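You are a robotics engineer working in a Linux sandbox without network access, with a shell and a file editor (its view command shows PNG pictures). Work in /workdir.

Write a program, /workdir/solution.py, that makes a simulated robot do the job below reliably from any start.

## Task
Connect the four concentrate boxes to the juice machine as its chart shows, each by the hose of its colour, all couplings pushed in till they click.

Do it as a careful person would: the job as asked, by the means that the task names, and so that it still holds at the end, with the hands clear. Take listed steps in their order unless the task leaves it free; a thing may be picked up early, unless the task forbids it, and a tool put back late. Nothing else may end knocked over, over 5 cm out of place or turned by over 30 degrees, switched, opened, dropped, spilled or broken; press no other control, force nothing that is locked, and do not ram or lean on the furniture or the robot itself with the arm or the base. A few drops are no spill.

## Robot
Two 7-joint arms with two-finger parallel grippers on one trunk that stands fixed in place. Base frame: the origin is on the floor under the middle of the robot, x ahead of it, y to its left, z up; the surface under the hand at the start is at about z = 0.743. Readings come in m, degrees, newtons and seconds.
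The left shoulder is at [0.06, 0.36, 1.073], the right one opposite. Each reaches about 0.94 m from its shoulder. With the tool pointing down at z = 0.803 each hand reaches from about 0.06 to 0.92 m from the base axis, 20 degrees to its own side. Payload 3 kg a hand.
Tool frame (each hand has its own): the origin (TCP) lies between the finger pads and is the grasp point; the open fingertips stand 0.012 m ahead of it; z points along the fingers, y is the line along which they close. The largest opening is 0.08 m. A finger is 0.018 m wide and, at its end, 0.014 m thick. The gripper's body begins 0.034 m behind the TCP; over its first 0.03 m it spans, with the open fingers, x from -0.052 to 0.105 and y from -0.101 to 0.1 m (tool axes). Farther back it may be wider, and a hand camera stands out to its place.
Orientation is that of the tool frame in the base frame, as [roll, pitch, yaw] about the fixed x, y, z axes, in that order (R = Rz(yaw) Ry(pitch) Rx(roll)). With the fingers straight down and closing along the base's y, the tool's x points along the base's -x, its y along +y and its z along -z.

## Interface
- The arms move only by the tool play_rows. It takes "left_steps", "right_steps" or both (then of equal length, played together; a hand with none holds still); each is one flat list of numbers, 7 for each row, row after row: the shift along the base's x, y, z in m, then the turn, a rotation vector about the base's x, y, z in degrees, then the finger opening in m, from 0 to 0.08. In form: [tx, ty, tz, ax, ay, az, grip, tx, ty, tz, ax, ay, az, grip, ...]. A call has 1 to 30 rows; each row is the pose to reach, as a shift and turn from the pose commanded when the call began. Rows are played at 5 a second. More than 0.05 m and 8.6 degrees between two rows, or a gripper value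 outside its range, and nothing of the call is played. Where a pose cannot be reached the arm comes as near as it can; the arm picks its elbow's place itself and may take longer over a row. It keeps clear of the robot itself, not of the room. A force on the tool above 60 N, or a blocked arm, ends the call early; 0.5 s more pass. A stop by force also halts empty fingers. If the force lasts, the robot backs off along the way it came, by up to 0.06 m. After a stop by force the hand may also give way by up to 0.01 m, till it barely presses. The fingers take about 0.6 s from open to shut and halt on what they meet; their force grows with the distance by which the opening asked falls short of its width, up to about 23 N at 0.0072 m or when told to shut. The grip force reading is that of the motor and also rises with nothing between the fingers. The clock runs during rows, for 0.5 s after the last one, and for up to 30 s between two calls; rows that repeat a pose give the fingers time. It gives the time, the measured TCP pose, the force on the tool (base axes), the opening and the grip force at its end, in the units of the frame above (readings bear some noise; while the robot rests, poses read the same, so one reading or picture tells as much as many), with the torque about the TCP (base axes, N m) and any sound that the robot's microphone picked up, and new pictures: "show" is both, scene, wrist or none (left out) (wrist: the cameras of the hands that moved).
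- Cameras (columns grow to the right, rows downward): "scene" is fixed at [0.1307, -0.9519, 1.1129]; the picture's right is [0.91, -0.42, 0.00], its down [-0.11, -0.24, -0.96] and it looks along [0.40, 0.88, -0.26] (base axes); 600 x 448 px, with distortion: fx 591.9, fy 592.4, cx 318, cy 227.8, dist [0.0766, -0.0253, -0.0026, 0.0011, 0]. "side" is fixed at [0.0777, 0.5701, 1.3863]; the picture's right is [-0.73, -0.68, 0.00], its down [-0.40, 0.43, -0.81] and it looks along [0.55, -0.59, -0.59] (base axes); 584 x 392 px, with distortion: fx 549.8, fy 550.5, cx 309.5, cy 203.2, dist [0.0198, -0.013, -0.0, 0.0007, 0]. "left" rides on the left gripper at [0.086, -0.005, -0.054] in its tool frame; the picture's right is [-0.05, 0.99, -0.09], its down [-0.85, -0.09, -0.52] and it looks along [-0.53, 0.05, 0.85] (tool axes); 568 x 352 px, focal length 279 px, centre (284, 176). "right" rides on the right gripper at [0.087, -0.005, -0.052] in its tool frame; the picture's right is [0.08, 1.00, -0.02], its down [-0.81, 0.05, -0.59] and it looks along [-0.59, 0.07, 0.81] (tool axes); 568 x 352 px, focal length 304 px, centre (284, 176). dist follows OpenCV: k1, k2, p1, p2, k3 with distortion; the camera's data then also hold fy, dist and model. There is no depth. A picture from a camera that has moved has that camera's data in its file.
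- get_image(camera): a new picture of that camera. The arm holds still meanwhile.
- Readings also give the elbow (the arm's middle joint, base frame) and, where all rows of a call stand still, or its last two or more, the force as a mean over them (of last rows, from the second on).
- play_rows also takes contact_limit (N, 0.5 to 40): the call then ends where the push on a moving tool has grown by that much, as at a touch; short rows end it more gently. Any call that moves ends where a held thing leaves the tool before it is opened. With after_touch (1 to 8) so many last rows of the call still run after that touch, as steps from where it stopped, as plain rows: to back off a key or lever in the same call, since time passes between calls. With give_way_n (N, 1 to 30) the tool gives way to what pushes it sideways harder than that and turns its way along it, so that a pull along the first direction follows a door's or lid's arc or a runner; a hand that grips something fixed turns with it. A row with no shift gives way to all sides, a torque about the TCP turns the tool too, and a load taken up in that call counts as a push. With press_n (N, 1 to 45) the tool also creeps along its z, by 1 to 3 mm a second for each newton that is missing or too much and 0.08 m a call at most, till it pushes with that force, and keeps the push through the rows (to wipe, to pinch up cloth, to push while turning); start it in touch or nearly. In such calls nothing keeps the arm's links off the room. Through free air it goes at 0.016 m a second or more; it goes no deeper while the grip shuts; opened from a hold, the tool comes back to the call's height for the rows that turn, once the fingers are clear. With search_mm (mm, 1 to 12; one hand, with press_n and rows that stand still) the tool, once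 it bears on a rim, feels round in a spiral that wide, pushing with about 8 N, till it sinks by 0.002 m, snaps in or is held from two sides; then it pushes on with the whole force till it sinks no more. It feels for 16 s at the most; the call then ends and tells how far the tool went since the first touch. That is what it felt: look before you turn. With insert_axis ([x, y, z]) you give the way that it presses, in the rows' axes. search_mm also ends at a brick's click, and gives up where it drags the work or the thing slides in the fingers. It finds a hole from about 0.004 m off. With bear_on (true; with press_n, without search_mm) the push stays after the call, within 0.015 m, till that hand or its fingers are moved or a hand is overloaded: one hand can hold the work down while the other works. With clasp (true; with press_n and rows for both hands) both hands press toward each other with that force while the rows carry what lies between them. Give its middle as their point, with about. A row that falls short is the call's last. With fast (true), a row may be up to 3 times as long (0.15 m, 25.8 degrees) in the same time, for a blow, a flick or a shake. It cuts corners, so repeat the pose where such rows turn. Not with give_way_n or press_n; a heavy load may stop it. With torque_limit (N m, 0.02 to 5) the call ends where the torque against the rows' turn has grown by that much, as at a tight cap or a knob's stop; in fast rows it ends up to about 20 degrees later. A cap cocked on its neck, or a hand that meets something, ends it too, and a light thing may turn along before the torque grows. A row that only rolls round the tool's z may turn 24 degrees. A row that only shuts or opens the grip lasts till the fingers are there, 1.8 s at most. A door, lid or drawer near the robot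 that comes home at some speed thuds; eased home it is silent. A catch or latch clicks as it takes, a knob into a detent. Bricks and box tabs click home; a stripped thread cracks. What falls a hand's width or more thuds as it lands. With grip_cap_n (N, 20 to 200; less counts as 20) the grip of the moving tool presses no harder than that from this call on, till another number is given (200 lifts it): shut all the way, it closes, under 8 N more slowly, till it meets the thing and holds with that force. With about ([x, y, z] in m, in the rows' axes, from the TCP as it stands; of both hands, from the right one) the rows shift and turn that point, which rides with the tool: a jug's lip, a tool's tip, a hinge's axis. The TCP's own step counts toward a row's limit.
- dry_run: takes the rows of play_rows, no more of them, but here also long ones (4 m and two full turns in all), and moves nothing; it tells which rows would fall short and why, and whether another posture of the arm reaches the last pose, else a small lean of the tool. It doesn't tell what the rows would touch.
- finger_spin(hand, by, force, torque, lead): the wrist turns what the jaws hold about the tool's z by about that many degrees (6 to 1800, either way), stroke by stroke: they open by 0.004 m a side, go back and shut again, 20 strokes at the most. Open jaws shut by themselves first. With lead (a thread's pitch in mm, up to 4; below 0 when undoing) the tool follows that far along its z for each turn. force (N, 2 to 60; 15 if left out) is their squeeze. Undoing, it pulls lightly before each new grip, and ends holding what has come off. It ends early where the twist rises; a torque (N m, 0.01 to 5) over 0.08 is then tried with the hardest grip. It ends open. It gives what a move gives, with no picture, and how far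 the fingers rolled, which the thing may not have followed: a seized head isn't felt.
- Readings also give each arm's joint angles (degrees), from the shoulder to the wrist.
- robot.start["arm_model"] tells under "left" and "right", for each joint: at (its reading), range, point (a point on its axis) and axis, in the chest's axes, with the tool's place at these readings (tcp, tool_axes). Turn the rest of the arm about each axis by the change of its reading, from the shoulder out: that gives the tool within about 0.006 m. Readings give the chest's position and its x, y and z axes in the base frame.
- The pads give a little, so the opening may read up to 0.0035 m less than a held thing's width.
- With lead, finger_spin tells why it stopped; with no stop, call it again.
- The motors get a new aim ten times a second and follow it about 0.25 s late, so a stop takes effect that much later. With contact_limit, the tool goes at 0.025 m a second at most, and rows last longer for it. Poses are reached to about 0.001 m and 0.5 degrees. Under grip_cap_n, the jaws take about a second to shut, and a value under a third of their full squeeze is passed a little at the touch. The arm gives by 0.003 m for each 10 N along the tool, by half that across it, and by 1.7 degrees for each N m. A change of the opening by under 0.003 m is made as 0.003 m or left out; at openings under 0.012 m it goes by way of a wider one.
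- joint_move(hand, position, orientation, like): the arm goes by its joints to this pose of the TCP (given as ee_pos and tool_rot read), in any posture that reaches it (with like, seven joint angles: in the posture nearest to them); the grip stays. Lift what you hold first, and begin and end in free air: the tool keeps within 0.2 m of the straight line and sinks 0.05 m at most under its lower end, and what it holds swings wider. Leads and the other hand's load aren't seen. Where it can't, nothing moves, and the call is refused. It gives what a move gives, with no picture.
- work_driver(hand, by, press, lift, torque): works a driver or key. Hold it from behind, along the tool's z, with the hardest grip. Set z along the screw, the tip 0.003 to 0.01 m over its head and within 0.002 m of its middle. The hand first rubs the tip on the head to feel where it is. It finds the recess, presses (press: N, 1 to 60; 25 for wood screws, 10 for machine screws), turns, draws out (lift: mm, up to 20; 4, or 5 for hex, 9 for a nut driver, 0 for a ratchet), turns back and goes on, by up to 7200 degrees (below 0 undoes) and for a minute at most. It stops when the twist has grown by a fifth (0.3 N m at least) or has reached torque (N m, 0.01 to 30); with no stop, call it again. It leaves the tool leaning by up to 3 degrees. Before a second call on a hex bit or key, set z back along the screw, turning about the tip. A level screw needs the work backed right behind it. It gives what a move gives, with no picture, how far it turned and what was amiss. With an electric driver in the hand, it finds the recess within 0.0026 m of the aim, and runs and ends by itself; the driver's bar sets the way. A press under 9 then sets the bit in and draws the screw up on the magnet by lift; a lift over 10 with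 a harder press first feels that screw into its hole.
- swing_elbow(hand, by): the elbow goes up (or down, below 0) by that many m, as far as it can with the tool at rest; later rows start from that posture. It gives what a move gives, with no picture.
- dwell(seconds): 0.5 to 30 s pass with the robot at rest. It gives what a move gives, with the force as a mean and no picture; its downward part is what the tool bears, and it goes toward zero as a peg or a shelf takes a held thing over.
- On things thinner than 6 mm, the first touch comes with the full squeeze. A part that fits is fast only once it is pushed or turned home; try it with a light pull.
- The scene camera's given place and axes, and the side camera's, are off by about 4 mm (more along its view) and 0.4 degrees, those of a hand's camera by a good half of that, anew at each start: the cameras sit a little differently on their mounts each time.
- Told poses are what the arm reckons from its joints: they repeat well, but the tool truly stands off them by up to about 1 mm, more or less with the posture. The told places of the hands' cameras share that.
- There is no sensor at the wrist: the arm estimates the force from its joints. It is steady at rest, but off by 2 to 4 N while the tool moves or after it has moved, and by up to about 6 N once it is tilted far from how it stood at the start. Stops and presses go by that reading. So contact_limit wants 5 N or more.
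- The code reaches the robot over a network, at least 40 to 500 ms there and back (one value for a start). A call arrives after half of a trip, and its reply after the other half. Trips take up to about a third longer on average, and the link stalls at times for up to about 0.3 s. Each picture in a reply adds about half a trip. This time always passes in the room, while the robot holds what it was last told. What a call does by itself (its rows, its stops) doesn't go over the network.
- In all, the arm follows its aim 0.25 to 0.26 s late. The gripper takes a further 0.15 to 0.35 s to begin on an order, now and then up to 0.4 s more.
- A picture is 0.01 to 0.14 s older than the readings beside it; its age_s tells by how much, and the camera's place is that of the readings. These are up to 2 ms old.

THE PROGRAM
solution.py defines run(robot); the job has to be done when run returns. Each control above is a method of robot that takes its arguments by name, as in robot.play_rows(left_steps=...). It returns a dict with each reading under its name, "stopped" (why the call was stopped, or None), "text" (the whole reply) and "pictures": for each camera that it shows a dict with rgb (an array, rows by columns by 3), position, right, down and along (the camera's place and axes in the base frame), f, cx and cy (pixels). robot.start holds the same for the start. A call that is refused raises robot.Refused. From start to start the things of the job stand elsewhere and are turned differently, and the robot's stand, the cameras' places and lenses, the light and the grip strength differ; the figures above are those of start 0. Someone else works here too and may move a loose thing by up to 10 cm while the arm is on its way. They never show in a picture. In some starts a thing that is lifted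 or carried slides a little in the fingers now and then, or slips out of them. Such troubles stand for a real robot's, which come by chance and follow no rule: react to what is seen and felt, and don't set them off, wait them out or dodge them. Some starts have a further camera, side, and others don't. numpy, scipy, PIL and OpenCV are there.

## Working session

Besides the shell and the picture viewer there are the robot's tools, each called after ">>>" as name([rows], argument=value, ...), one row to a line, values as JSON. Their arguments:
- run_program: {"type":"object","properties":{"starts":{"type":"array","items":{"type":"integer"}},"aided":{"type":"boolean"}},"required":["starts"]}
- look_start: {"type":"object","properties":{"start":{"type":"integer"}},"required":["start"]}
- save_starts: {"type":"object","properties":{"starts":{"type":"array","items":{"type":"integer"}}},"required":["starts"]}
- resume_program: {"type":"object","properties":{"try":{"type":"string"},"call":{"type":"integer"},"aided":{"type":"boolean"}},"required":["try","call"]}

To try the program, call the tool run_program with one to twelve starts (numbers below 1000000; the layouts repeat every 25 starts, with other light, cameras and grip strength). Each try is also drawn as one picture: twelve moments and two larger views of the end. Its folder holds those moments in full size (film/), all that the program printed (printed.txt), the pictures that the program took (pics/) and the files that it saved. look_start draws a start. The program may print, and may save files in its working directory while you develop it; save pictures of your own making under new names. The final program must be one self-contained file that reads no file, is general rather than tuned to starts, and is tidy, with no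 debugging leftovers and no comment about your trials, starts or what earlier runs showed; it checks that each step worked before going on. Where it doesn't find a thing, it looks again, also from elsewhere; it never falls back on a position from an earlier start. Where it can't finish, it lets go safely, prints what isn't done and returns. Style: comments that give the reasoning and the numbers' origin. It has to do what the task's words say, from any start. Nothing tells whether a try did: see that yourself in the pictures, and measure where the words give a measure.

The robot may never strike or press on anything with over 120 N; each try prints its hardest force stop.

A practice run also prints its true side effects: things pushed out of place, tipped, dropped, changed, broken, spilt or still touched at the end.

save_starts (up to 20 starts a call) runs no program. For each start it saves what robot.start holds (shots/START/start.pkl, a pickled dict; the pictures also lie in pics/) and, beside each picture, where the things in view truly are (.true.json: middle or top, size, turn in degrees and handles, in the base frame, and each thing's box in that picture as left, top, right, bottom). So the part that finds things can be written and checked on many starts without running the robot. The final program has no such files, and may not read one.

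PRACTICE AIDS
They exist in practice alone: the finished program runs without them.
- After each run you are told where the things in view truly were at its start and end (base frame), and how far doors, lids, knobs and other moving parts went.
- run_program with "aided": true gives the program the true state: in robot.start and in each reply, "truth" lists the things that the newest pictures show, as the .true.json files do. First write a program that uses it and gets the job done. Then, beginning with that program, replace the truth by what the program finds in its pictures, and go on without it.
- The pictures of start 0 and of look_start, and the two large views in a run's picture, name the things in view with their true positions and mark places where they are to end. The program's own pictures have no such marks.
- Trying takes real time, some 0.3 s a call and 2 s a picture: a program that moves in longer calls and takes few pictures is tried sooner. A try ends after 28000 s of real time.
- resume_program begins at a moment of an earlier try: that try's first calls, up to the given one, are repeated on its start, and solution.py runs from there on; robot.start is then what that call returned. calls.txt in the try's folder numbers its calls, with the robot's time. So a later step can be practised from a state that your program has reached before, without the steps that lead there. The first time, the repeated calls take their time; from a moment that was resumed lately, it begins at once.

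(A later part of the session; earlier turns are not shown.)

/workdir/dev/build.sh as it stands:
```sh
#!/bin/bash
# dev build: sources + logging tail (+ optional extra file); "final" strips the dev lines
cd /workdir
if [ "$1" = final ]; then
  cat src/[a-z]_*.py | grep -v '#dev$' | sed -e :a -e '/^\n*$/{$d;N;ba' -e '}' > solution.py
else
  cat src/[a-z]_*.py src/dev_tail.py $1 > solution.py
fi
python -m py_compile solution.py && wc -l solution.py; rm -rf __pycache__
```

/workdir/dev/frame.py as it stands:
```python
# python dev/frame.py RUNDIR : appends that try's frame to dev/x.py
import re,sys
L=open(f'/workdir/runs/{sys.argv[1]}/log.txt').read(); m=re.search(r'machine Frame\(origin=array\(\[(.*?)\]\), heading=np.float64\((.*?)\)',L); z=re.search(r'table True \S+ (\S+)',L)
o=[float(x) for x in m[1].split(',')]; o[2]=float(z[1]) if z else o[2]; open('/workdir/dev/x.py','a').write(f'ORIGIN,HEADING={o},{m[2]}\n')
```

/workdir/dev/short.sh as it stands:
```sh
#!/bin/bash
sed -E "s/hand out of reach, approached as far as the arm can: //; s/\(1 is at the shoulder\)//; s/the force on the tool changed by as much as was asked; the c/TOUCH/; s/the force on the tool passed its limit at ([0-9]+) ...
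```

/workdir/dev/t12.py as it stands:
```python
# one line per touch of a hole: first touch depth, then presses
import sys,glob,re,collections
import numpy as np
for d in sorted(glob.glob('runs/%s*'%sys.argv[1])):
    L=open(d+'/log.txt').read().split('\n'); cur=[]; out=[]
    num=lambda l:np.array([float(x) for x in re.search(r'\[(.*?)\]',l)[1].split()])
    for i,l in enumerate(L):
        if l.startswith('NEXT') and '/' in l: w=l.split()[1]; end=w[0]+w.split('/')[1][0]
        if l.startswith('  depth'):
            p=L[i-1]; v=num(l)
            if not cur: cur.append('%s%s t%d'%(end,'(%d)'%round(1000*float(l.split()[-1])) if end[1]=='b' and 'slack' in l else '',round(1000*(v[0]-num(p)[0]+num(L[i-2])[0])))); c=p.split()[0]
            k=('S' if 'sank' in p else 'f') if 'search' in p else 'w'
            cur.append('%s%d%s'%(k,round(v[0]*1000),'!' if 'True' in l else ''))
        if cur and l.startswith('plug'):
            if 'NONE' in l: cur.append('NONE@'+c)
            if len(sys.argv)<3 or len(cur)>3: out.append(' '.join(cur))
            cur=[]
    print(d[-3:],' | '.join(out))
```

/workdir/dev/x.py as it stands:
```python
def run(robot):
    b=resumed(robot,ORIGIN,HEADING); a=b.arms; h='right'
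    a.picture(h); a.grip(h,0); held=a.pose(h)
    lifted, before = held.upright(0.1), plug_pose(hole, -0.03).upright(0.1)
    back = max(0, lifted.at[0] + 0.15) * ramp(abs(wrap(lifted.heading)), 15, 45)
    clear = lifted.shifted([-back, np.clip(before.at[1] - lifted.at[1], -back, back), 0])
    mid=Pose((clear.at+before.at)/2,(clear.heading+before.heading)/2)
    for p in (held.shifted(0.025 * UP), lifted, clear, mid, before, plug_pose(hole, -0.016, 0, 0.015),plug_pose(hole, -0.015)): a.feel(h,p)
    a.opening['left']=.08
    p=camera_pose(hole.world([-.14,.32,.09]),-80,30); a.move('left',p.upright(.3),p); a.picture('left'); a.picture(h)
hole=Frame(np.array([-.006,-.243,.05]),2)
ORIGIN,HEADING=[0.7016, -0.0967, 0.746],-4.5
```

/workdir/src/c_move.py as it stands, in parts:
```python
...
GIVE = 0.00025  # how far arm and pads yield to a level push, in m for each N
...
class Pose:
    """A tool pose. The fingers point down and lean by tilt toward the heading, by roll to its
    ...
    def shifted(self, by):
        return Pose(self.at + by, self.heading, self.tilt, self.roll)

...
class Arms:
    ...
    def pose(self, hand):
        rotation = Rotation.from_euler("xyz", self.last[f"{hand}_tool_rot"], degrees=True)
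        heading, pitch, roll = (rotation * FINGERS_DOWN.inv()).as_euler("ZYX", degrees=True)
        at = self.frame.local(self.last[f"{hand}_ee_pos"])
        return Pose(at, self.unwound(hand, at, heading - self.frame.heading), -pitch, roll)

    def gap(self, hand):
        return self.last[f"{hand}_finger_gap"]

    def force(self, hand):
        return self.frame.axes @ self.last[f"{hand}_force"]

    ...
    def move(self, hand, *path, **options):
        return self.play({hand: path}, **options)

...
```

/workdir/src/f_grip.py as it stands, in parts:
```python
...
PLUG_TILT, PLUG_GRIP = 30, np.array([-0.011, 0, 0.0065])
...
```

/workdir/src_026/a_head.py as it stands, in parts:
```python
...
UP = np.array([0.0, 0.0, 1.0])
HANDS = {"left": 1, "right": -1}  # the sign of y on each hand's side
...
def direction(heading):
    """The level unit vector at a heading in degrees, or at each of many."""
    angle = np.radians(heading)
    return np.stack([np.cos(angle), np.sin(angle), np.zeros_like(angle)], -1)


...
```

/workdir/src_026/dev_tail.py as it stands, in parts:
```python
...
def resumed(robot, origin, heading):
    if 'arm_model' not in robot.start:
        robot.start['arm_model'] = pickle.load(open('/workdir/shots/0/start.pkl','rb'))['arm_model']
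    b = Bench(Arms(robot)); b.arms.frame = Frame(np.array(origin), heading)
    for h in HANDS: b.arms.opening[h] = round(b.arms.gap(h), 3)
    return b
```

>>> run_program(starts=[401,406,416,503,507,509,514,608,610,612,617,622], aided=true)

```text
start 401: the program ran to its end; ended at 4025 s after 1219 calls; force stops 0; side effects: none; picture: runs/034_start401/film.png
truly, at the start (base frame, m): orange hose middle [0.635, -0.128, 0.739]; orange coupling middle [0.623, 0.158, 0.744], turned 165.0 degrees; orange coupling middle [0.627, -0.415, 0.744], turned 100.0 degrees; green hose middle [0.486, -0.181, 0.742]; green coupling middle [0.454, 0.101, 0.744], turned 175.0 degrees; green coupling middle [0.455, -0.462, 0.744], turned -20.0 degrees; purple hose middle [0.641, -0.124, 0.742]; purple coupling middle [0.547, 0.132, 0.744], turned 7.0 degrees; purple coupling middle [0.589, -0.385, 0.744], turned -125.0 degrees; yellow hose middle [0.524, -0.068, 0.739]; yellow coupling middle [0.521, 0.214, 0.744], turned 147.0 degrees; yellow coupling middle [0.456, -0.343, 0.744], turned 136.0 degrees; grape concentrate box middle [0.751, -0.346, 0.83], turned -96.0 degrees; pineapple concentrate box middle [0.72, -0.512, 0.83], turned -57.0 degrees; apple concentrate box middle [0.773, 0.094, 0.83], turned -80.0 degrees; orange concentrate box middle [0.785, 0.311, 0.83], turned -55.0 degrees
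truly, at the end (base frame, m): orange hose middle [0.524, 0.091, 0.753]; orange coupling middle [0.476, 0.353, 0.744], turned -13.0 degrees; orange coupling middle [0.712, -0.084, 0.784], turned 68.0 degrees; green hose middle [0.579, 0.003, 0.756]; green coupling middle [0.681, 0.216, 0.744], turned 125.0 degrees; green coupling middle [0.7, -0.2, 0.784], turned 84.0 degrees; purple hose middle [0.566, -0.178, 0.755]; purple coupling middle [0.717, -0.027, 0.784], turned 29.0 degrees; purple coupling middle [0.668, -0.343, 0.784], turned -121.0 degrees; yellow hose middle [0.563, -0.293, 0.761]; yellow coupling middle [0.707, -0.142, 0.784], turned 83.0 degrees; yellow coupling middle [0.679, -0.455, 0.784], turned 114.0 degrees; orange concentrate box middle [0.816, 0.28, 0.83], turned -92.0 degrees
Not done: the orange hose isn't connected to the box.
Not done: the green hose isn't connected to the box.

start 406: the program ran to its end; ended at 1300 s after 354 calls; force stops 0; side effects: ju apple a on the floor; ju pineapple a on the floor; ju pineapple b on the floor; picture: runs/034_start406/film.png
truly, at the start (base frame, m): orange hose middle [0.613, -0.057, 0.749]; orange coupling middle [0.613, 0.229, 0.753], turned 172.0 degrees; orange coupling middle [0.613, -0.343, 0.753], turned 141.0 degrees; green hose middle [0.483, -0.097, 0.751]; green coupling middle [0.424, 0.175, 0.753], turned -13.0 degrees; green coupling middle [0.481, -0.382, 0.753], turned 158.0 degrees; purple hose middle [0.623, -0.136, 0.751]; purple coupling middle [0.69, 0.142, 0.753], turned 157.0 degrees; purple coupling middle [0.575, -0.418, 0.753], turned 2.0 degrees; yellow hose middle [0.494, 0.002, 0.75]; yellow coupling middle [0.51, 0.285, 0.753],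 turned -2.0 degrees; yellow coupling middle [0.518, -0.274, 0.754], turned -74.0 degrees; apple concentrate box middle [0.746, 0.27, 0.839], turned -64.0 degrees; grape concentrate box middle [0.746, -0.248, 0.839], turned -99.0 degrees; orange concentrate box middle [0.753, 0.471, 0.839], turned -29.0 degrees; pineapple concentrate box middle [0.783, -0.461, 0.839], turned -122.0 degrees
truly, at the end (base frame, m): orange hose middle [0.601, 0.225, 0.771]; orange coupling middle [0.71, 0.421, 0.794], turned -99.0 degrees; orange coupling middle [0.711, 0.026, 0.794], turned 91.0 degrees; green hose middle [0.171, -0.284, 0.021]; green coupling middle [0.372, -0.176, 0.013], turned -40.0 degrees; purple hose middle [0.586, -0.077, 0.767]; purple coupling middle [0.71, 0.084, 0.794], turned 82.0 degrees; purple coupling middle [0.708, -0.251, 0.794], turned -106.0 degrees; yellow hose middle [0.408, -0.17, 0.01]; yellow coupling middle [0.245, 0.052, 0.013], turned 55.0 degrees
Not done: the yellow hose isn't connected to the machine.
Not done: the yellow hose isn't connected to the box.
Not done: the green hose isn't connected to the machine.
Not done: the green hose isn't connected to the box.

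start 416: the program ran to its end; ended at 2356 s after 597 calls; force stops 0; side effects: none; picture: runs/034_start416/film.png
truly, at the start (base frame, m): orange hose middle [0.673, -0.074, 0.753]; orange coupling middle [0.688, 0.212, 0.756], turned 166.0 degrees; orange coupling middle [0.672, -0.36, 0.756], turned -13.0 degrees; green hose middle [0.602, -0.255, 0.752]; green coupling middle [0.55, 0.026, 0.756], turned -79.0 degrees; green coupling middle [0.648, -0.538, 0.756], turned 159.0 degrees; purple hose middle [0.684, -0.18, 0.752]; purple coupling middle [0.782, 0.085, 0.756], turned 12.0 degrees; purple coupling middle [0.675, -0.456, 0.756], turned 179.0 degrees; yellow hose middle [0.564, -0.009, 0.752]; yellow coupling middle [0.673, 0.254, 0.756], turned 120.0 degrees; yellow coupling middle [0.484, -0.28, 0.756], turned 158.0 degrees; pineapple concentrate box middle [0.783, -0.525, 0.842], turned -139.0 degrees; grape concentrate box middle [0.8, -0.354, 0.842], turned -117.0 degrees; orange concentrate box middle [0.808, 0.321, 0.842], turned -55.0 degrees; apple concentrate box middle [0.875, 0.127, 0.842], turned -146.0 degrees
truly, at the end (base frame, m): orange hose middle [0.689, 0.096, 0.77]; orange coupling middle [0.814, 0.29, 0.797], turned -59.0 degrees; orange coupling middle [0.785, -0.095, 0.797], turned 176.0 degrees; green hose middle [0.664, -0.043, 0.77]; green coupling middle [0.804, 0.127, 0.797], turned 85.0 degrees; green coupling middle [0.775, -0.21, 0.797], turned -122.0 degrees; purple hose middle [0.682, -0.2, 0.78]; purple coupling middle [0.79, -0.037, 0.797], turned 110.0 degrees; purple coupling middle [0.765, -0.361, 0.797], turned -95.0 degrees; yellow hose middle [0.675, -0.363, 0.768];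 yellow coupling middle [0.78, -0.153, 0.797], turned 34.0 degrees; yellow coupling middle [0.747, -0.586, 0.797], turned -112.0 degrees

start 503: the program ran to its end; ended at 4032 s after 1262 calls; force stops 2, the hardest at 107 N; side effects: none; picture: runs/034_start503/film.png
truly, at the start (base frame, m): orange hose middle [0.609, -0.064, 0.745]; orange coupling middle [0.578, 0.219, 0.75], turned 178.0 degrees; orange coupling middle [0.616, -0.35, 0.75], turned 137.0 degrees; green hose middle [0.494, -0.212, 0.745]; green coupling middle [0.388, 0.042, 0.75], turned 141.0 degrees; green coupling middle [0.473, -0.484, 0.75], turned -6.0 degrees; purple hose middle [0.548, -0.213, 0.745]; purple coupling middle [0.495, 0.067, 0.75], turned 158.0 degrees; purple coupling middle [0.576, -0.498, 0.75], turned 170.0 degrees; yellow hose middle [0.639, -0.009, 0.745]; yellow coupling middle [0.583, 0.268, 0.75], turned -177.0 degrees; yellow coupling middle [0.658, -0.294, 0.75], turned 166.0 degrees; apple concentrate box middle [0.747, 0.147, 0.836], turned -86.0 degrees; orange concentrate box middle [0.777, 0.296, 0.836], turned -91.0 degrees; grape concentrate box middle [0.778, -0.308, 0.836], turned -85.0 degrees; pineapple concentrate box middle [0.77, -0.527, 0.836], turned -86.0 degrees
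truly, at the end (base frame, m): orange hose middle [0.574, 0.108, 0.762]; orange coupling middle [0.677, 0.291, 0.79], turned 21.0 degrees; orange coupling middle [0.706, -0.065, 0.79], turned -108.0 degrees; green hose middle [0.465, 0.019, 0.757]; green coupling middle [0.67, 0.141, 0.79], turned -157.0 degrees; green coupling middle [0.413, -0.234, 0.75], turned 5.0 degrees; purple hose middle [0.568, -0.171, 0.764]; purple coupling middle [0.702, -0.008, 0.791], turned 78.0 degrees; purple coupling middle [0.695, -0.314, 0.791], turned -113.0 degrees; yellow hose middle [0.61, -0.327, 0.767]; yellow coupling middle [0.708, -0.124, 0.79], turned -130.0 degrees; yellow coupling middle [0.723, -0.526, 0.79], turned 88.0 degrees
Not done: the green hose isn't connected to the machine.
Not done: the green hose isn't connected to the box.

start 507: the program ran to its end; ended at 2622 s after 819 calls; force stops 0; side effects: none; picture: runs/034_start507/film.png
truly, at the start (base frame, m): orange hose middle [0.606, 0.101, 0.749]; orange coupling middle [0.514, 0.359, 0.75], turned -140.0 degrees; orange coupling middle [0.676, -0.168, 0.75], turned -62.0 degrees; green hose middle [0.442, 0.011, 0.745]; green coupling middle [0.396, 0.293, 0.75], turned 91.0 degrees; green coupling middle [0.488, -0.271, 0.75], turned 173.0 degrees; purple hose middle [0.632, -0.028, 0.745]; purple coupling middle [0.565, 0.25, 0.75], turned 6.0 degrees; purple coupling middle [0.698, -0.306, 0.75], turned -119.0 degrees; yellow hose middle [0.549, -0.083, 0.745]; yellow coupling middle [0.479, 0.184, 0.75], turned -167.0 degrees; yellow coupling middle [0.524, -0.363, 0.75], turned 158.0 degrees; apple concentrate box middle [0.713, 0.198, 0.835], turned -75.0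 degrees; pineapple concentrate box middle [0.795, -0.415, 0.835], turned -77.0 degrees; grape concentrate box middle [0.83, -0.254, 0.835], turned -90.0 degrees; orange concentrate box middle [0.751, 0.382, 0.835], turned -91.0 degrees
truly, at the end (base frame, m): orange hose middle [0.589, 0.153, 0.768]; orange coupling middle [0.677, 0.37, 0.79], turned -84.0 degrees; orange coupling middle [0.717, -0.007, 0.79], turned -84.0 degrees; green hose middle [0.601, -0.001, 0.77]; green coupling middle [0.698, 0.193, 0.79], turned 96.0 degrees; green coupling middle [0.729, -0.123, 0.79], turned 147.0 degrees; purple hose middle [0.576, -0.118, 0.755]; purple coupling middle [0.711, 0.051, 0.79], turned 87.0 degrees; purple coupling middle [0.527, -0.391, 0.75], turned 166.0 degrees; yellow hose middle [0.607, -0.233, 0.765]; yellow coupling middle [0.722, -0.065, 0.79], turned 50.0 degrees; yellow coupling middle [0.746, -0.398, 0.79], turned -90.0 degrees
Not done: the purple hose isn't connected to the box.

start 509: the program ran to its end; ended at 3911 s after 1157 calls; force stops 0; side effects: none; picture: runs/034_start509/film.png
truly, at the start (base frame, m): orange hose middle [0.56, -0.064, 0.752]; orange coupling middle [0.576, 0.22, 0.755], turned 172.0 degrees; orange coupling middle [0.521, -0.347, 0.755], turned -103.0 degrees; green hose middle [0.417, -0.021, 0.75]; green coupling middle [0.44, 0.248, 0.755], turned -171.0 degrees; green coupling middle [0.395, -0.286, 0.755], turned -165.0 degrees; purple hose middle [0.54, -0.198, 0.752]; purple coupling middle [0.541, 0.088, 0.755], turned 47.0 degrees; purple coupling middle [0.537, -0.483, 0.755], turned -174.0 degrees; yellow hose middle [0.411, -0.109, 0.752]; yellow coupling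 middle [0.487, 0.153, 0.755], turned -126.0 degrees; yellow coupling middle [0.462, -0.379, 0.755], turned -162.0 degrees; apple concentrate box middle [0.735, 0.124, 0.841], turned -80.0 degrees; grape concentrate box middle [0.7, -0.326, 0.841], turned -109.0 degrees; orange concentrate box middle [0.76, 0.313, 0.841], turned -100.0 degrees; pineapple concentrate box middle [0.703, -0.508, 0.841], turned -92.0 degrees
truly, at the end (base frame, m): orange hose middle [0.588, 0.135, 0.771]; orange coupling middle [0.715, 0.316, 0.795], turned -89.0 degrees; orange coupling middle [0.688, -0.067, 0.795], turned -94.0 degrees; green hose middle [0.572, -0.039, 0.773]; green coupling middle [0.705, 0.133, 0.795], turned 81.0 degrees; green coupling middle [0.679, -0.183, 0.796], turned 87.0 degrees; purple hose middle [0.556, -0.15, 0.767]; purple coupling middle [0.693, -0.009, 0.795], turned 79.0 degrees; purple coupling middle [0.668, -0.331, 0.795], turned -135.0 degrees; yellow hose middle [0.544, -0.285, 0.77]; yellow coupling middle [0.684, -0.125, 0.795], turned 67.0 degrees; yellow coupling middle [0.659, -0.448, 0.795], turned 144.0 degrees

start 514: the program ran to its end; ended at 4244 s after 1246 calls; force stops 0; side effects: none; picture: runs/034_start514/film.png
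truly, at the start (base frame, m): orange hose middle [0.573, -0.003, 0.74]; orange coupling middle [0.517, 0.278, 0.742], turned 150.0 degrees; orange coupling middle [0.605, -0.288, 0.743], turned -93.0 degrees; green hose middle [0.426, -0.214, 0.74]; green coupling middle [0.399, 0.07, 0.742], turned 11.0 degrees; green coupling middle [0.498, -0.488, 0.742], turned -164.0 degrees; purple hose middle [0.599, -0.185, 0.738]; purple coupling middle [0.628, 0.097, 0.742], turned 150.0 degrees; purple coupling middle [0.61, -0.465, 0.742], turned -175.0 degrees; yellow hose middle [0.418, -0.028, 0.74]; yellow coupling middle [0.445, 0.253, 0.742], turned -8.0 degrees; yellow coupling middle [0.478, -0.298, 0.742], turned -155.0 degrees; apple concentrate box middle [0.722, 0.143, 0.828], turned -76.0 degrees; grape concentrate box middle [0.721, -0.323, 0.828], turned -108.0 degrees; orange concentrate box middle [0.703, 0.389, 0.828], turned -64.0 degrees; pineapple concentrate box middle [0.717, -0.486, 0.828], turned -120.0 degrees
truly, at the end (base frame, m): orange hose middle [0.476, 0.009, 0.739]; orange coupling middle [0.536, 0.285, 0.742], turned 153.0 degrees; orange coupling middle [0.517, -0.266, 0.743], turned -63.0 degrees; green hose middle [0.509, -0.4, 0.743]; green coupling middle [0.524, -0.119, 0.743], turned 163.0 degrees; green coupling middle [0.549, -0.683, 0.742], turned 4.0 degrees; purple hose middle [0.485, -0.194, 0.748]; purple coupling middle [0.477, 0.066, 0.743], turned -113.0 degrees; purple coupling middle [0.664, -0.349, 0.783], turned 97.0 degrees; yellow hose middle [0.519, -0.283, 0.746]; yellow coupling middle [0.527, -0.01, 0.742], turned 164.0 degrees; yellow coupling middle [0.654, -0.46, 0.782], turned 89.0 degrees; pineapple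 concentrate box middle [0.753, -0.46, 0.828], turned -90.0 degrees; hopper middle [0.628, -0.917, 0.814], turned -91.0 degrees; hopper lid middle [0.488, -0.909, 0.75], turned -96.0 degrees; grape concentrate box middle [0.757, -0.351, 0.828], turned -91.0 degrees
Not done: the orange hose isn't connected to the machine.
Not done: the orange hose isn't connected to the box.
Not done: the yellow hose isn't connected to the machine.
Not done: the yellow hose isn't connected to the box.
Not done: the green hose isn't connected to the machine.
Not done: the green hose isn't connected to the box.
Not done: the purple hose isn't connected to the machine.

start 608: the program ran to its end; ended at 1622 s after 471 calls; force stops 0; side effects: ju apple a on the floor; picture: runs/034_start608/film.png
truly, at the start (base frame, m): orange hose middle [0.582, 0.083, 0.746]; orange coupling middle [0.548, 0.366, 0.749], turned 12.0 degrees; orange coupling middle [0.662, -0.191, 0.749], turned -170.0 degrees; green hose middle [0.418, -0.08, 0.745]; green coupling middle [0.489, 0.186, 0.749], turned -125.0 degrees; green coupling middle [0.469, -0.35, 0.749], turned -165.0 degrees; purple hose middle [0.581, -0.037, 0.746]; purple coupling middle [0.519, 0.231, 0.749], turned 60.0 degrees; purple coupling middle [0.675, -0.29, 0.749], turned -141.0 degrees; yellow hose middle [0.452, -0.015, 0.744]; yellow coupling middle [0.44, 0.268, 0.749], turned 174.0 degrees; yellow coupling middle [0.525, -0.281, 0.749], turned -158.0 degrees; apple concentrate box middle [0.767, 0.237, 0.835], turned -85.0 degrees; grape concentrate box middle [0.76, -0.205, 0.835], turned -81.0 degrees; orange concentrate box middle [0.726, 0.445, 0.835], turned -144.0 degrees; pineapple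 concentrate box middle [0.737, -0.433, 0.835], turned -165.0 degrees
truly, at the end (base frame, m): orange hose middle [0.577, 0.189, 0.761]; orange coupling middle [0.7, 0.355, 0.79], turned 65.0 degrees; orange coupling middle [0.712, 0.051, 0.79], turned 91.0 degrees; green hose middle [0.375, -0.153, 0.015]; green coupling middle [0.432, -0.338, 0.009], turned 150.0 degrees; green coupling middle [0.148, -0.168, 0.056], turned -151.0 degrees; purple hose middle [0.588, -0.061, 0.764]; purple coupling middle [0.71, 0.109, 0.789], turned -87.0 degrees; purple coupling middle [0.724, -0.212, 0.789], turned -114.0 degrees; yellow hose middle [0.62, -0.224, 0.77]; yellow coupling middle [0.714, -0.008, 0.79], turned -86.0 degrees; yellow coupling middle [0.733, -0.428, 0.789], turned -96.0 degrees
Not done: the green hose isn't connected to the machine.
Not done: the green hose isn't connected to the box.

start 610: the program ran to its end; ended at 2644 s after 721 calls; force stops 0; side effects: none; picture: runs/034_start610/film.png
truly, at the start (base frame, m): orange hose middle [0.612, 0.098, 0.74]; orange coupling middle [0.631, 0.383, 0.744], turned 117.0 degrees; orange coupling middle [0.619, -0.189, 0.744], turned 129.0 degrees; green hose middle [0.459, -0.04, 0.741]; green coupling middle [0.423, 0.242, 0.744], turned 179.0 degrees; green coupling middle [0.513, -0.318, 0.744], turned -168.0 degrees; purple hose middle [0.558, 0.09, 0.74]; purple coupling middle [0.527, 0.364, 0.744], turned -172.0 degrees; purple coupling middle [0.534, -0.193, 0.744], turned 175.0 degrees; yellow hose middle [0.452, 0.054, 0.742]; yellow coupling middle [0.469, 0.338, 0.744], turned 136.0 degrees; yellow coupling middle [0.457, -0.229, 0.745], turned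 -46.0 degrees; apple concentrate box middle [0.724, 0.262, 0.83], turned -88.0 degrees; grape concentrate box middle [0.765, -0.178, 0.83], turned -71.0 degrees; pineapple concentrate box middle [0.705, -0.342, 0.83], turned -72.0 degrees; orange concentrate box middle [0.738, 0.445, 0.83], turned -98.0 degrees
truly, at the end (base frame, m): orange hose middle [0.538, 0.209, 0.757]; orange coupling middle [0.658, 0.376, 0.785], turned 51.0 degrees; orange coupling middle [0.677, 0.077, 0.785], turned -125.0 degrees; green hose middle [0.548, 0.056, 0.757]; green coupling middle [0.643, 0.252, 0.785], turned 70.0 degrees; green coupling middle [0.685, -0.039, 0.785], turned 136.0 degrees; purple hose middle [0.544, -0.038, 0.759]; purple coupling middle [0.674, 0.134, 0.785], turned 97.0 degrees; purple coupling middle [0.673, -0.174, 0.785], turned 102.0 degrees; yellow hose middle [0.566, -0.158, 0.769]; yellow coupling middle [0.681, 0.019, 0.785], turned -86.0 degrees; yellow coupling middle [0.703, -0.319, 0.785], turned -87.0 degrees

start 612: the program ran to its end; ended at 2804 s after 912 calls; force stops 0; side effects: none; picture: runs/034_start612/film.png
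truly, at the start (base frame, m): orange hose middle [0.586, 0.022, 0.742]; orange coupling middle [0.589, 0.299, 0.746], turned -173.0 degrees; orange coupling middle [0.535, -0.256, 0.746], turned 18.0 degrees; green hose middle [0.421, -0.13, 0.743]; green coupling middle [0.455, 0.141, 0.747], turned -83.0 degrees; green coupling middle [0.376, -0.401, 0.746], turned -166.0 degrees; purple hose middle [0.649, -0.148, 0.742]; purple coupling middle [0.661, 0.126, 0.746], turned -165.0 degrees; purple coupling middle [0.543, -0.409, 0.746], turned -122.0 degrees; yellow hose middle [0.485, -0.052, 0.747]; yellow coupling middle [0.489, 0.226, 0.746], turned 95.0 degrees; yellow coupling middle [0.602, -0.291, 0.753], turned -25.0 degrees; grape concentrate box middle [0.726, -0.343, 0.832], turned -92.0 degrees; pineapple concentrate box middle [0.678, -0.489, 0.832], turned -78.0 degrees; apple concentrate box middle [0.766, 0.183, 0.832], turned -88.0 degrees; orange concentrate box middle [0.753, 0.357, 0.832], turned -108.0 degrees
truly, at the end (base frame, m): orange hose middle [0.6, 0.154, 0.753]; orange coupling middle [0.724, 0.359, 0.787], turned 75.0 degrees; orange coupling middle [0.583, -0.121, 0.748], turned -143.0 degrees; green hose middle [0.568, 0.027, 0.76]; green coupling middle [0.708, 0.189, 0.787], turned -86.0 degrees; green coupling middle [0.682, -0.137, 0.787], turned -116.0 degrees; purple hose middle [0.569, -0.151, 0.761]; purple coupling middle [0.696, 0.037, 0.787], turned -94.0 degrees; purple coupling middle [0.664, -0.352, 0.787], turned -119.0 degrees; yellow hose middle [0.556, -0.263, 0.761]; yellow coupling middle [0.686, -0.079, 0.786], turned 84.0 degrees; yellow coupling middle [0.656, -0.457, 0.787], turned 87.0 degrees
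Not done: the orange hose isn't connected to the machine.

start 617: the program ran to its end; ended at 1575 s after 409 calls; force stops 3, the hardest at 60 N; side effects: none; picture: runs/034_start617/film.png
truly, at the start (base frame, m): orange hose middle [0.694, 0.072, 0.738]; orange coupling middle [0.68, 0.359, 0.743], turned 164.0 degrees; orange coupling middle [0.745, -0.207, 0.743], turned 162.0 degrees; green hose middle [0.61, -0.212, 0.738]; green coupling middle [0.529, 0.063, 0.743], turned 75.0 degrees; green coupling middle [0.69, -0.486, 0.743], turned 179.0 degrees; purple hose middle [0.652, -0.115, 0.741]; purple coupling middle [0.621, 0.167, 0.743], turned -170.0 degrees; purple coupling middle [0.739, -0.381, 0.743], turned -144.0 degrees; yellow hose middle [0.608, -0.05, 0.738]; yellow coupling middle [0.526, 0.224, 0.743], turned 121.0 degrees; yellow coupling middle [0.694, -0.323, 0.743], turned 173.0 degrees; apple concentrate box middle [0.798, 0.167, 0.829], turned -67.0 degrees; orange concentrate box middle [0.823, 0.377, 0.829], turned -83.0 degrees; grape concentrate box middle [0.861, -0.286, 0.829], turned -90.0 degrees; pineapple concentrate box middle [0.876, -0.477, 0.829], turned -84.0 degrees
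truly, at the end (base frame, m): orange hose middle [0.648, 0.157, 0.757]; orange coupling middle [0.733, 0.368, 0.784], turned 80.0 degrees; orange coupling middle [0.78, -0.02, 0.784], turned -93.0 degrees; green hose middle [0.663, -0.023, 0.763]; green coupling middle [0.757, 0.185, 0.784], turned 99.0 degrees; green coupling middle [0.792, -0.136, 0.783], turned -101.0 degrees; purple hose middle [0.672, -0.16, 0.753]; purple coupling middle [0.775, 0.037, 0.784], turned 94.0 degrees; purple coupling middle [0.799, -0.325, 0.784], turned -100.0 degrees; yellow hose middle [0.706, -0.306, 0.77]; yellow coupling middle [0.787, -0.078, 0.784], turned 96.0 degrees; yellow coupling middle [0.83, -0.489, 0.784], turned 98.0 degrees

start 622: the program ran to its end; ended at 1374 s after 392 calls; force stops 0; side effects: none; picture: runs/034_start622/film.png
truly, at the start (base frame, m): orange hose middle [0.61, -0.135, 0.747]; orange coupling middle [0.634, 0.15, 0.752], turned 169.0 degrees; orange coupling middle [0.576, -0.418, 0.752], turned 145.0 degrees; green hose middle [0.425, -0.138, 0.747]; green coupling middle [0.464, 0.144, 0.752], turned 154.0 degrees; green coupling middle [0.431, -0.417, 0.752], turned -168.0 degrees; purple hose middle [0.527, -0.17, 0.749]; purple coupling middle [0.502, 0.115, 0.752], turned -84.0 degrees; purple coupling middle [0.541, -0.456, 0.752], turned 110.0 degrees; yellow hose middle [0.515, 0.016, 0.747]; yellow coupling middle [0.561, 0.299, 0.752], turned 151.0 degrees; yellow coupling middle [0.48, -0.268, 0.752], turned 158.0 degrees; grape concentrate box middle [0.718, -0.288, 0.838], turned -97.0 degrees; pineapple concentrate box middle [0.738, -0.509, 0.838], turned -92.0 degrees; apple concentrate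 box middle [0.767, 0.178, 0.838], turned -85.0 degrees; orange concentrate box middle [0.698, 0.341, 0.838], turned -117.0 degrees
truly, at the end (base frame, m): orange hose middle [0.55, 0.144, 0.769]; orange coupling middle [0.674, 0.305, 0.793], turned -89.0 degrees; orange coupling middle [0.682, -0.021, 0.793], turned -88.0 degrees; green hose middle [0.552, 0.013, 0.768]; green coupling middle [0.677, 0.178, 0.793], turned 71.0 degrees; green coupling middle [0.687, -0.137, 0.793], turned -84.0 degrees; purple hose middle [0.588, -0.151, 0.771]; purple coupling middle [0.681, 0.037, 0.793], turned -89.0 degrees; purple coupling middle [0.691, -0.303, 0.793], turned 92.0 degrees; yellow hose middle [0.594, -0.295, 0.766]; yellow coupling middle [0.684, -0.079, 0.792], turned 53.0 degrees; yellow coupling middle [0.698, -0.506, 0.793], turned 99.0 degrees
```

```bash
cd /workdir; python dev/t12.py 034 | cut -c1-620; grep -h -m1 -A14 search_mm runs/034_start514/log.txt | grep -v depth | sed -E 's/ t[0-9]+\.[0-9] / /; s/([ [-])0\./\1./g' | dev/short.sh 150;  grep -h -m1 -A14 search_mm runs/034_start507/log.txt | grep -v depth | sed -E 's/ t[0-9]+\.[0-9] / /; s/([ [-])0\./\1./g' | dev/short.sh 150
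```

```text
401 ob(0) t1 f4 w5 f5 w5 NONE@c86 | ob(0) t2 S12 w12 w13 w13 w14 w14 w-11 w-11 w-11 w-10 NONE@c115 | ob(0) t3 S15 w15 w15 w17 w19 w21 w-8 w-8 w-8 w-9 NONE@c169 | pb(6) t7 S17 w16 f19 w24! | pm t8 S10 w11 w13 w13 w14 w17! | yb(2) t8 f14 w15 w16 w19! | ym t6 S10 w11 f12 w13 w15 w17! | gb(0) t12 w13 w18 w20 w24 w26 w-8 w-7 w-7 w-7 NONE@c389 | gb(9) t11 S23 w23 w24 w26 w28 w29 w1 w1 w1 w1 NONE@c433 | gb(0) t4 S17 w17 w18 w19 w19 w19 NONE@c477 | ob(2) t11 f16 w16 w16 w16 w16 w16 w-8 w-8 w-6 w-7 NONE@c506 | gm t1 S12 w12 w12 w13 w14 w16! | gb(0) t5 S15 w14 w15 w16 w16 w17 w-8 w-8 w-8 w-8 NONE@c611 | gb(0) t5 S19 w19 w1
406 pb(0) t3 S14 w16 w16 w16 w19 w25 | pm t3 S10 w9 S10 w9 w10 w11 w13! | ob(7) t2 S12 w12 f14 w16 w17 w19! | om t4 S10 w10 S10 w10 w11 w12 w14!
416 ob(0) t6 f15 w16 w17 w19 w21! | yb(2) t-3 S9 w9 f9 w10 w11 w12 w16! | om t5 S16 w16 w16 w17 w18 w21! | ym t-4 S7 w7 f8 w10 w12! | gb(0) t-4 S11 w10 f14 w16 w19 w23 w27 w-8 w-8 w-6 w-6 NONE@c312 | gb(0) t-5 S10 w10 f11 w13 w15 w19! | gm t4 S10 w10 S11 w11 w11 w12 w14 w-11 w-10! | pb(3) t6 S13 w13 f15 w16 w19 w22 w24! | pm t9 S10 w12 w14 w15 w17 w20!
503 yb(8) t4 S16 w16 f19 w20 w26 w31! | ym t1 S11 w12 w12 w12 w13 w14 w-12 w-12 w-11 w-12 NONE@c152 | ym t0 S10 w11 f11 w12 w13 w14 w15! | ob(5) t-5 S5 w5 f8 w8 w9 w12 w13 w-13 w-13 w-13 w-13 | gb(3) t8 S15 w15 w15 w16 w18 w19 w-8 w-7 w-6 w-6 NONE@c265 | gb(2) t6 S7 w6 S7 w6 NONE@c314 | gb(8) t6 f11 w11 S17 w16 w17 w16 w17 w-7 w-7 w-6 w-6 NONE@c345 | om t6 f11 w12 w12 w13 w14 w16! | pb(6) t4 S16 w16 f19 w20 w22 w24! | pm t6 S12 w11 w12 w13 w14! | gm t8 S13 w13 w13 w13 w14 w14 w-10 w-10 w-10 w-10 NONE@c483 | gm t3 S14 w14 w14 w15 w16 w16 w-8 w-8 w-7 w-6 NONE@c527 | gm t2 S13 w13 w13 w13 w14 w15 w-8 w-8 w-8 w-7 NON
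507 pb(6) t10 S18 w18 w18 w19 w19 w20 w-5 w-4 w-3 w-3 NONE@c77 | pb(0) t1 S12 w11 w11 w11 w12 w13 w-12 w-12 w-11 w-11 NONE@c123 | pb(8) t2 f12 w13 f13 w13 w13 w13 w13 NONE@c169 | ob(4) t3 S26 w25 w26 w27 w30 w33! | om t6 S13 w13 w13 w14 w14 w18! | yb(2) t-1 S7 w7 f6 w8 w8 w9 w11 w-14 w-13! | ym t4 f6 w10 f10 w11 w12 w12 w12 w-10 w-11 w-11 w-11 NONE@c286 | ym t1 S12 w11 f12 w13 w13 w13 w16 w-9! | gb(0) t-2 S14 w12 w12 w13 w14 w14 w-9 w-8 w-7 w-8 NONE@c363 | gb(0) t-3 S15 w15 w15 w15 w16 w16 w-7 w-7 w-6 w-6 NONE@c408 | gb(0) t-4 f3 w4 f3 w3 w3 w3 w3 NONE@c453 | gm t8 S15 w14 w14 w15 w16 w20! | gb(0) t0 S6 w7 f10 w1
509 pb(1) t-2 S10 w10 f13 w15 w15 w16 w16 w-9 w-9 w-8 w-8 NONE@c65 | pb(1) t0 S13 w12 S12 w11 w11 w13 w13 w-12 w-10 w-9 w-9 NONE@c112 | pb(0) t1 S13 w12 w13 w14 w15 w16 w-9 w-9 w-9 w-9 NONE@c159 | ob(6) t4 S15 w15 f14 w16 w17 w20 w21! | om t1 S8 w8 f9 w10 w11 w12! | yb(0) t-4 S2 w2 f10 w11 w13 w14 w17 w-11 w-10 w-10 w-10 NONE@c271 | yb(9) t-4 S18 w19 S21 w22 w24 w26 w27 w0 w1 w2 w2 NONE@c334 | yb(0) t5 f6 w5 S6 w6 NONE@c383 | gb(0) t6 S15 w15 w16 w21 w22 w24 w-5 w-5 w-5 w-4! | gm t2 S9 w8 S9 w8 NONE@c470 | gm t-3 S8 w8 S9 w8 w8 w10 w10 w-13 w-13 w-13 w-12 NONE@c497 | gm t-4 S7 w6 S7 w6 w7 w8 w8 w-14 w-14 w-14 w-1
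514 pb(4) t8 f13 w16 w17 w18 w19 w20 w-8 w-7 w-6 w-6 NONE@c108 | pb(0) t6 S7 w7 S7 w7 NONE@c156 | pb(0) t6 S7 w7 S8! | pm t4 S9 w10 S10 w10 w10 w11 w12 w-11 w-10 w-10 w-10 NONE@c238 | pm t1 S11 w11 S11 w11 w11 w11 w12 w-11 w-11 w-11 w-11 NONE@c281 | pm t-1 S9 w9 S10 w10 w10 w11 w12 w-11 w-11 w-11 w-11 NONE@c325 | ob(3) t3 S15 w14 w15 w17 w18 w18 w-7 w-7 w-7 w-7 NONE@c371 | ob(0) t3 S14 w14 w14 w15 w16 w16 w-9 w-8 w-9 w-9 NONE@c439 | ob(0) t2 S13 w12 w13 w14 w14 w15 w-12 w-11 w-12 w-11 NONE@c492 | gb(0) t2 S12 w11 S12 w12 w12 w13 w13 w-12 w-11 w-11 w-11 NONE@c573 | gb(0) t2 S21 w21 w21 w21 w24 w24 w-1 w-2 w-2 w-1 
608 pb(8) t4 S15 w16 f16 w17 w17 w18 w20! | pm t2 S7 w7 S8 w8 NONE@c149 | pm t-3 S8 w8 f8 w9 w9 w11 w12! | ob(2) t3 S10 w9 S10 w10 w11 w11 w12! | om t4 S9 w9 S10 w10 w10 w10 w11 w-13 w-13 w-12 w-12 NONE@c241 | om t-2 S9 w9 S9 w9 w10 w10 w11 w-14 w-13 w-13 w-13 NONE@c285 | om t-2 S9 w9 S10 w10 w10 w12 w12 w-10 w-10 w-10 w-10! | yb(0) t6 S11 w11 w12 w12 w13 w14! | ym t5 S11 w11 S12 w11 w12 w13 w14 w-10 w-9 w-8 w-8!
610 ob(6) t10 S17 w17 S19 w19 w20 w20 w21 w-2 w-1 w0 w0! | om t3 S8 w8 S9 w9 NONE@c150 | om t-2 S8 w9 S9 w9 w9 w10 w11 w-13 w-13 w-12 w-12 NONE@c177 | om t-1 S10 w10 S11 w10 w11 w11 w13 w-10 w-10 w-9 w-9! | pb(6) t11 f14 w15 S16 w15 w15 w16 w17 w-6 w-7 w-6 w-6 NONE@c257 | pb(1) t6 S6 w7 f8 w8 NONE@c306 | pb(2) t6 S7 w6 f8 w7 NONE@c338 | gb(5) t7 S14 w14 f15 w16 w18 w20! | gm t-6 S3 w3 f4 w5 w6 w8! | yb(0) t3 f9 w11 f13 w14 w15 w16 w18! | ym t5 S9 w9 f10 w10 w11 w13! | pb(2) t6 f8 w7 f10 w10 w9 w10 w10 w-13 w-12 w-12 w-11 NONE@c501 | pb(2) t6 f8 w7 f8 w8 NONE@c564 | pb(2) t5 S6 w6 f8 w7! | pm t2 S8 w9 S9 w9 w9 w10
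612 pb(4) t6 S15 w15 S16 w16 w16 w17 w18 w-7 w-7 w-6 w-5 NONE@c75 | pb(1) t7 S12! | pm t8 S14 w14 w15 w16 w17! | ob(2) t6 S19 w19 w19 w20 w20 w22 w-2 w-2 w-1! | om t6 S12 w12 w12 w14 w14 w15 w-9 w-9 w-9 w-8 NONE@c242 | om t5 S10 w11 f13 w14 w15 w16 w17 w-7 w-7 w-7 w-7 NONE@c285 | om t7 S11 w11 f11 w12 w14 w17 w18 w-11 w-11 w-10 w-11 NONE@c329 | yb(0) t1 S9 w10 S10 w10 w11 w12 w12 w-14 w-13 w-13 w-13 NONE@c375 | yb(0) t7 S13 w13 w13 w14 w14 w14 w-10 w-10 w-10 w-9 NONE@c423 | yb(8) t7 S21 w21 w21 w22 w22 w22 w-2 w-2 w-1 w-1 NONE@c471 | gb(0) t5 S12 w12 w15 w18 w19 w21 w-10 w-10 w-9 w-9 NONE@c524 | gb(0) t6 S11 w10 
617 ob(8) t-1 S12 w12 f15 w16! | om t5 f12 w12 w14 w15! | pb(1) t8 f13 w14 w16! | pm t11 S15! | gb(5) t5 S12 w12 f17 w19 w21 w23 w23 w-5 w-4 w-4 w-4 NONE@c201 | gb(7) t-1 S11 w10 S20 w21 w23 w25 w26 w0 w1! | gm t7 S12 w13 w13 w13 w14 w15! | yb(0) t7 S10 w10 S11! | ym t1 S6 w6 S8 w8 NONE@c368 | ym t-1 S10 w11 f11 w12 w14 w15!
622 ob(0) t11 w12 w14 w18 w19 w21! | om t12 w12 w16 w17 w18 w20 w-10 w-9 w-8 w-8! | yb(0) t17 w18 w19 w20 w21 w22 w-4 w-4 w-3 w-1 NONE@c158 | yb(0) t5 f8 w8 S11! | ym t11 S17 w17 w18 w19! | pb(0) t4 S11 w11 w12 w12 w14! | pm t13 w13 w15 w17 w19 w21! | gb(0) t2 S11 w11 f11 w12 w14 w17! | gm t7 S17 w16 w17 w18 w20 w22!
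 c108 r [-.0356 -.2647 .0567] 3 30 -1 F [-9.2,.0,-1.0] g .0175 J 0 5 -17 -3 {pr18,se6} ['went: [.0051,-.0024,.0002]','IN 8 -6']
 c109 r [-.0336 -.2617 .0565] 4 30 -2 F [-10.3,1.7,-.3] g .0175 J -1 4 -18 -3 {gw2} ['IN 8 -6']
 c110 r [-.0324 -.26 .0563] 3 31 1 F [-12.9,4.4,-2.4] g .0175 J 2 -1 -18 0 MISS .004 {gw2} ['IN 9 -7']
 c111 r [-.0311 -.2574 .0564] 1 31 2 F [-14.3,3.8,-2.7] g .0175 J 1 0 -19 1 MISS .005 {gw2} ['IN 8 -7']
 c112 r [-.0304 -.256 .0563] 1 31 0 F [-17.9,3.9,-2.4] g .0175 J -2 0 -18 2 MISS .006 {gw2} ['IN 9 -7']
 c113 r [-.0292 -.2565 .0563] 1 32 1 F [-20.9,3.1,-2.6] g .0175 J -2 -1 -20 4 MISS .005 {gw2} ['IN 8 -7']
 c114 real 17:38:46 picture p023_right
NOTE regrip
 c115 r [-.0292 -.2565 .0563] 1 32 1 F [-7.2,2.2,-4.8] g .0175 J -2 -1 -20 4 MISS .005 ['IN 8 -7']
 c77 r [-.0355 -.2177 .0573] -6 29 -0 F [-2.0,1.5,2.1] g .0171 J -9 8 -4 5 {pr18,se6} SANK; the comm ['went: [.0078,-.0002,.001]','IN 13 -7']
 c78 r [-.0365 -.2187 .0569] -7 30 3 F [-5.1,-.3,1.4] g .0171 J -4 5 -7 5 MISS .007 {gw2} ['IN 12 -7']
 c79 r [-.0357 -.2178 .0566] -6 30 -0 F [-7.1,1.6,1.9] g .0171 J -10 5 -6 8 MISS .006 {gw2} ['IN 13 -8']
 c80 r [-.0355 -.2182 .0565] -6 30 1 F [-10.3,1.2,2.3] g .0171 J -8 3 -7 9 MISS .007 {gw2} ['IN 12 -8']
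 c81 r [-.0349 -.2191 .0565] -7 30 2 F [-13.7,.6,2.8] g .0171 J -5 0 -7 10 MISS .007 {gw2} ['IN 13 -8']
 c82 r [-.0339 -.2211 .0565] -6 30 1 F [-14.9,.5,3.9] g .0171 J -6 -1 -6 11 MISS .006 {gw2} ['IN 12 -7']
 c83 real 17:37:07 picture p019_right
NOTE regrip
 c84 r [-.0339 -.2211 .0565] -6 30 1 F [-4.3,1.3,-.5] g .0171 J -6 -1 -7 11 ['IN 12 -7']
```

```bash
cd /workdir; cat > dev/x0.py <<'E'
def run(robot):
    b = resumed(robot, ORIGIN, HEADING); arms = b.arms; hand = min(HANDS, key=arms.gap); arms.opening[hand] = 0
    h = HOLE; inward = direction(h)
    def wig(force, amp, **o):
        at, advance = arms.pose(hand).at, GIVE * max(force + arms.force(hand) @ inward, 2) * inward
        circle = [Pose(at + advance * min(1, (i + 1) / 7), h + amp * np.sin(phase), PLUG_TILT + amp * np.cos(phase)) for i, phase in enumerate(np.linspace(0, 2 * np.pi, 13))]
        nipple = (0.033 * inward - PLUG_GRIP[2] * UP) @ arms.frame.axes
        arms.move(hand, *circle, Pose(at + advance, h, PLUG_TILT), about=list(nipple), **o)
        print(force, amp, arms.pose(hand), arms.force(hand).round(1), np.round(arms.last[hand + '_torque'], 2), arms.heard)
    for rep in range(3):
        n = arms.heard['snap']
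        for f in (26, 34, 42, 42, 42):
            wig(f, (3, 0, 1.5)[rep])
            if arms.heard['snap'] > n: break
        p = arms.pose(hand); arms.move(hand, p.shifted(-.04 * inward), step=.003); print('out', arms.heard, arms.gap(hand), arms.last['stopped'])
        arms.move(hand, Pose(p.at + [0, .002, 0], h, 30).shifted(-.025 * inward))
        arms.move(hand, Pose(p.at + [0, .002, 0], h, 30), step=.003, contact_limit=7)
        arms.move(hand, hold=11, press_n=18, search_mm=6, insert_axis=list(inward @ arms.frame.axes)); print('search', arms.pose(hand), arms.last['stopped'] and 'sank')
E
cp dev/x0.py dev/x.py; echo "HOLE=-6" >> dev/x.py; python dev/frame.py 034_start507; dev/build.sh dev/x.py; tail -3 dev/x.py; grep -h -B3 -A1 'passed its limit' runs/034_start{503,617}/log.txt | sed -E 's/ t[0-9]+\.[0-9] / /; s/([ [-])0\./\1./g' | dev/short.sh 170
```

```text
1533 solution.py
        arms.move(hand, hold=11, press_n=18, search_mm=6, insert_axis=list(inward @ arms.frame.axes)); print('search', arms.pose(hand), arms.last['stopped'] and 'sank')
HOLE=-6
ORIGIN,HEADING=[0.7332, -0.0336, 0.7412],6.5
 c241 l [-.0471 .3928 .0567] -3 29 1 F [-1.3,.6,-.9] g .0262 J 2 34 -14 -23 
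 c242 l [-.0473 .3928 .0565] -3 29 1 F [-1.7,.7,-1.1] g .0168 J 2 34 -14 -23 ['IN 28 -7']
 c243 real 17:51:55 picture p048_left
 c244 l [-.0511 .391 .0542] -3 30 1 F [5.9,-1.6,-.7] g .017 J 4 33 -15 -23 OVER107['heard: snap','IN 22 -4']
plug orange/box CLICK
--
 c535 r [-.0259 -.0841 .0569] -0 30 2 F [-.2,-2.1,-.6] g .026 J -10 0 -8 18 
 c536 r [-.05 -.0848 .0587] -0 30 0 F [-.1,-.6,1.1] g .026 J -16 1 -9 19 
 c537 r [-.0503 -.0846 .0586] -0 30 -0 F [.0,-.3,1.6] g .0077 J -16 1 -9 19 
 c538 r [-.0497 -.085 .0615] 2 29 -0 F [-3.8,-3.5,3.5] g .0045 J -14 0 -8 18 {gw2} OVER60 
 depth [-.0077 -.0008 .005 ] False slack .0000
--
 c10 r [-.4498 -.4588 .4636] 0 0 -0 F [.0,-1.0,-.8] g .0799 J -15 -8 81 -27 
 c11 l [-.0844 .1518 .0807] -1 42 -0 F [-1.3,.8,1.4] g .04 J -44 -41 -9 87 {cl11} 
 c12 l [-.0708 .1651 .0804] -4 42 -0 F [-13.3,-6.8,3.4] g .0394 J -44 -42 -13 84 MISS .008 {cl38} 
 c13 l [-.0651 .173 .0816] -5 42 0 F [-.8,-1.5,2.5] g .04 J -43 -43 -13 83 {cl25} OVER60 
 c14 l [-.0564 .1915 .0819] -10 42 0 F [-16.9,-6.0,7.9] g .0394 J -43 -45 -19 79 MISS .009 {cl37} 
--
 c29 l [-.3353 .6356 .4634] -0 -0 -0 F [-1.0,-.3,1.1] g .0799 J -28 -16 83 -7 
 c30 r [-.0858 -.4609 .0796] -18 42 -0 F [-.4,-.9,.3] g .04 J 1 2 -18 -3 {cl11} 
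 c31 r [-.0598 -.4626 .0813] -17 42 0 F [-15.4,-1.2,2.1] g .0398 J 2 2 -15 -3 MISS .004 {cl39} 
 c32 r [-.0265 -.4591 .0819] -18 42 1 F [-.3,-.4,-.3] g .04 J 0 3 -11 -3 {cl24} OVER60 
 c33 r [-.0456 -.4611 .081 ] -18 42 1 F [.3,-.4,-.2] g .04 J 1 3 -13 -3 
--
 depth [ .0194 .0044 -.0028] False slack .0051
 c205 l [-.03 .2323 .0532] 2 31 1 F [-12.3,-8.0,12.4] g .0173 J -24 13 0 23 MISS .005 {gw2} ['IN 9 -4']
 depth [ .021 .0058 -.0033] False slack .0051
 c206 l [-.0278 .2357 .0541] 3 29 -0 F [.5,1.5,.6] g .0173 J -22 14 3 21 {gw2} OVER60 ['IN 9 -4']
 depth [ .0233 .0091 -.0024] False slack .0051
```

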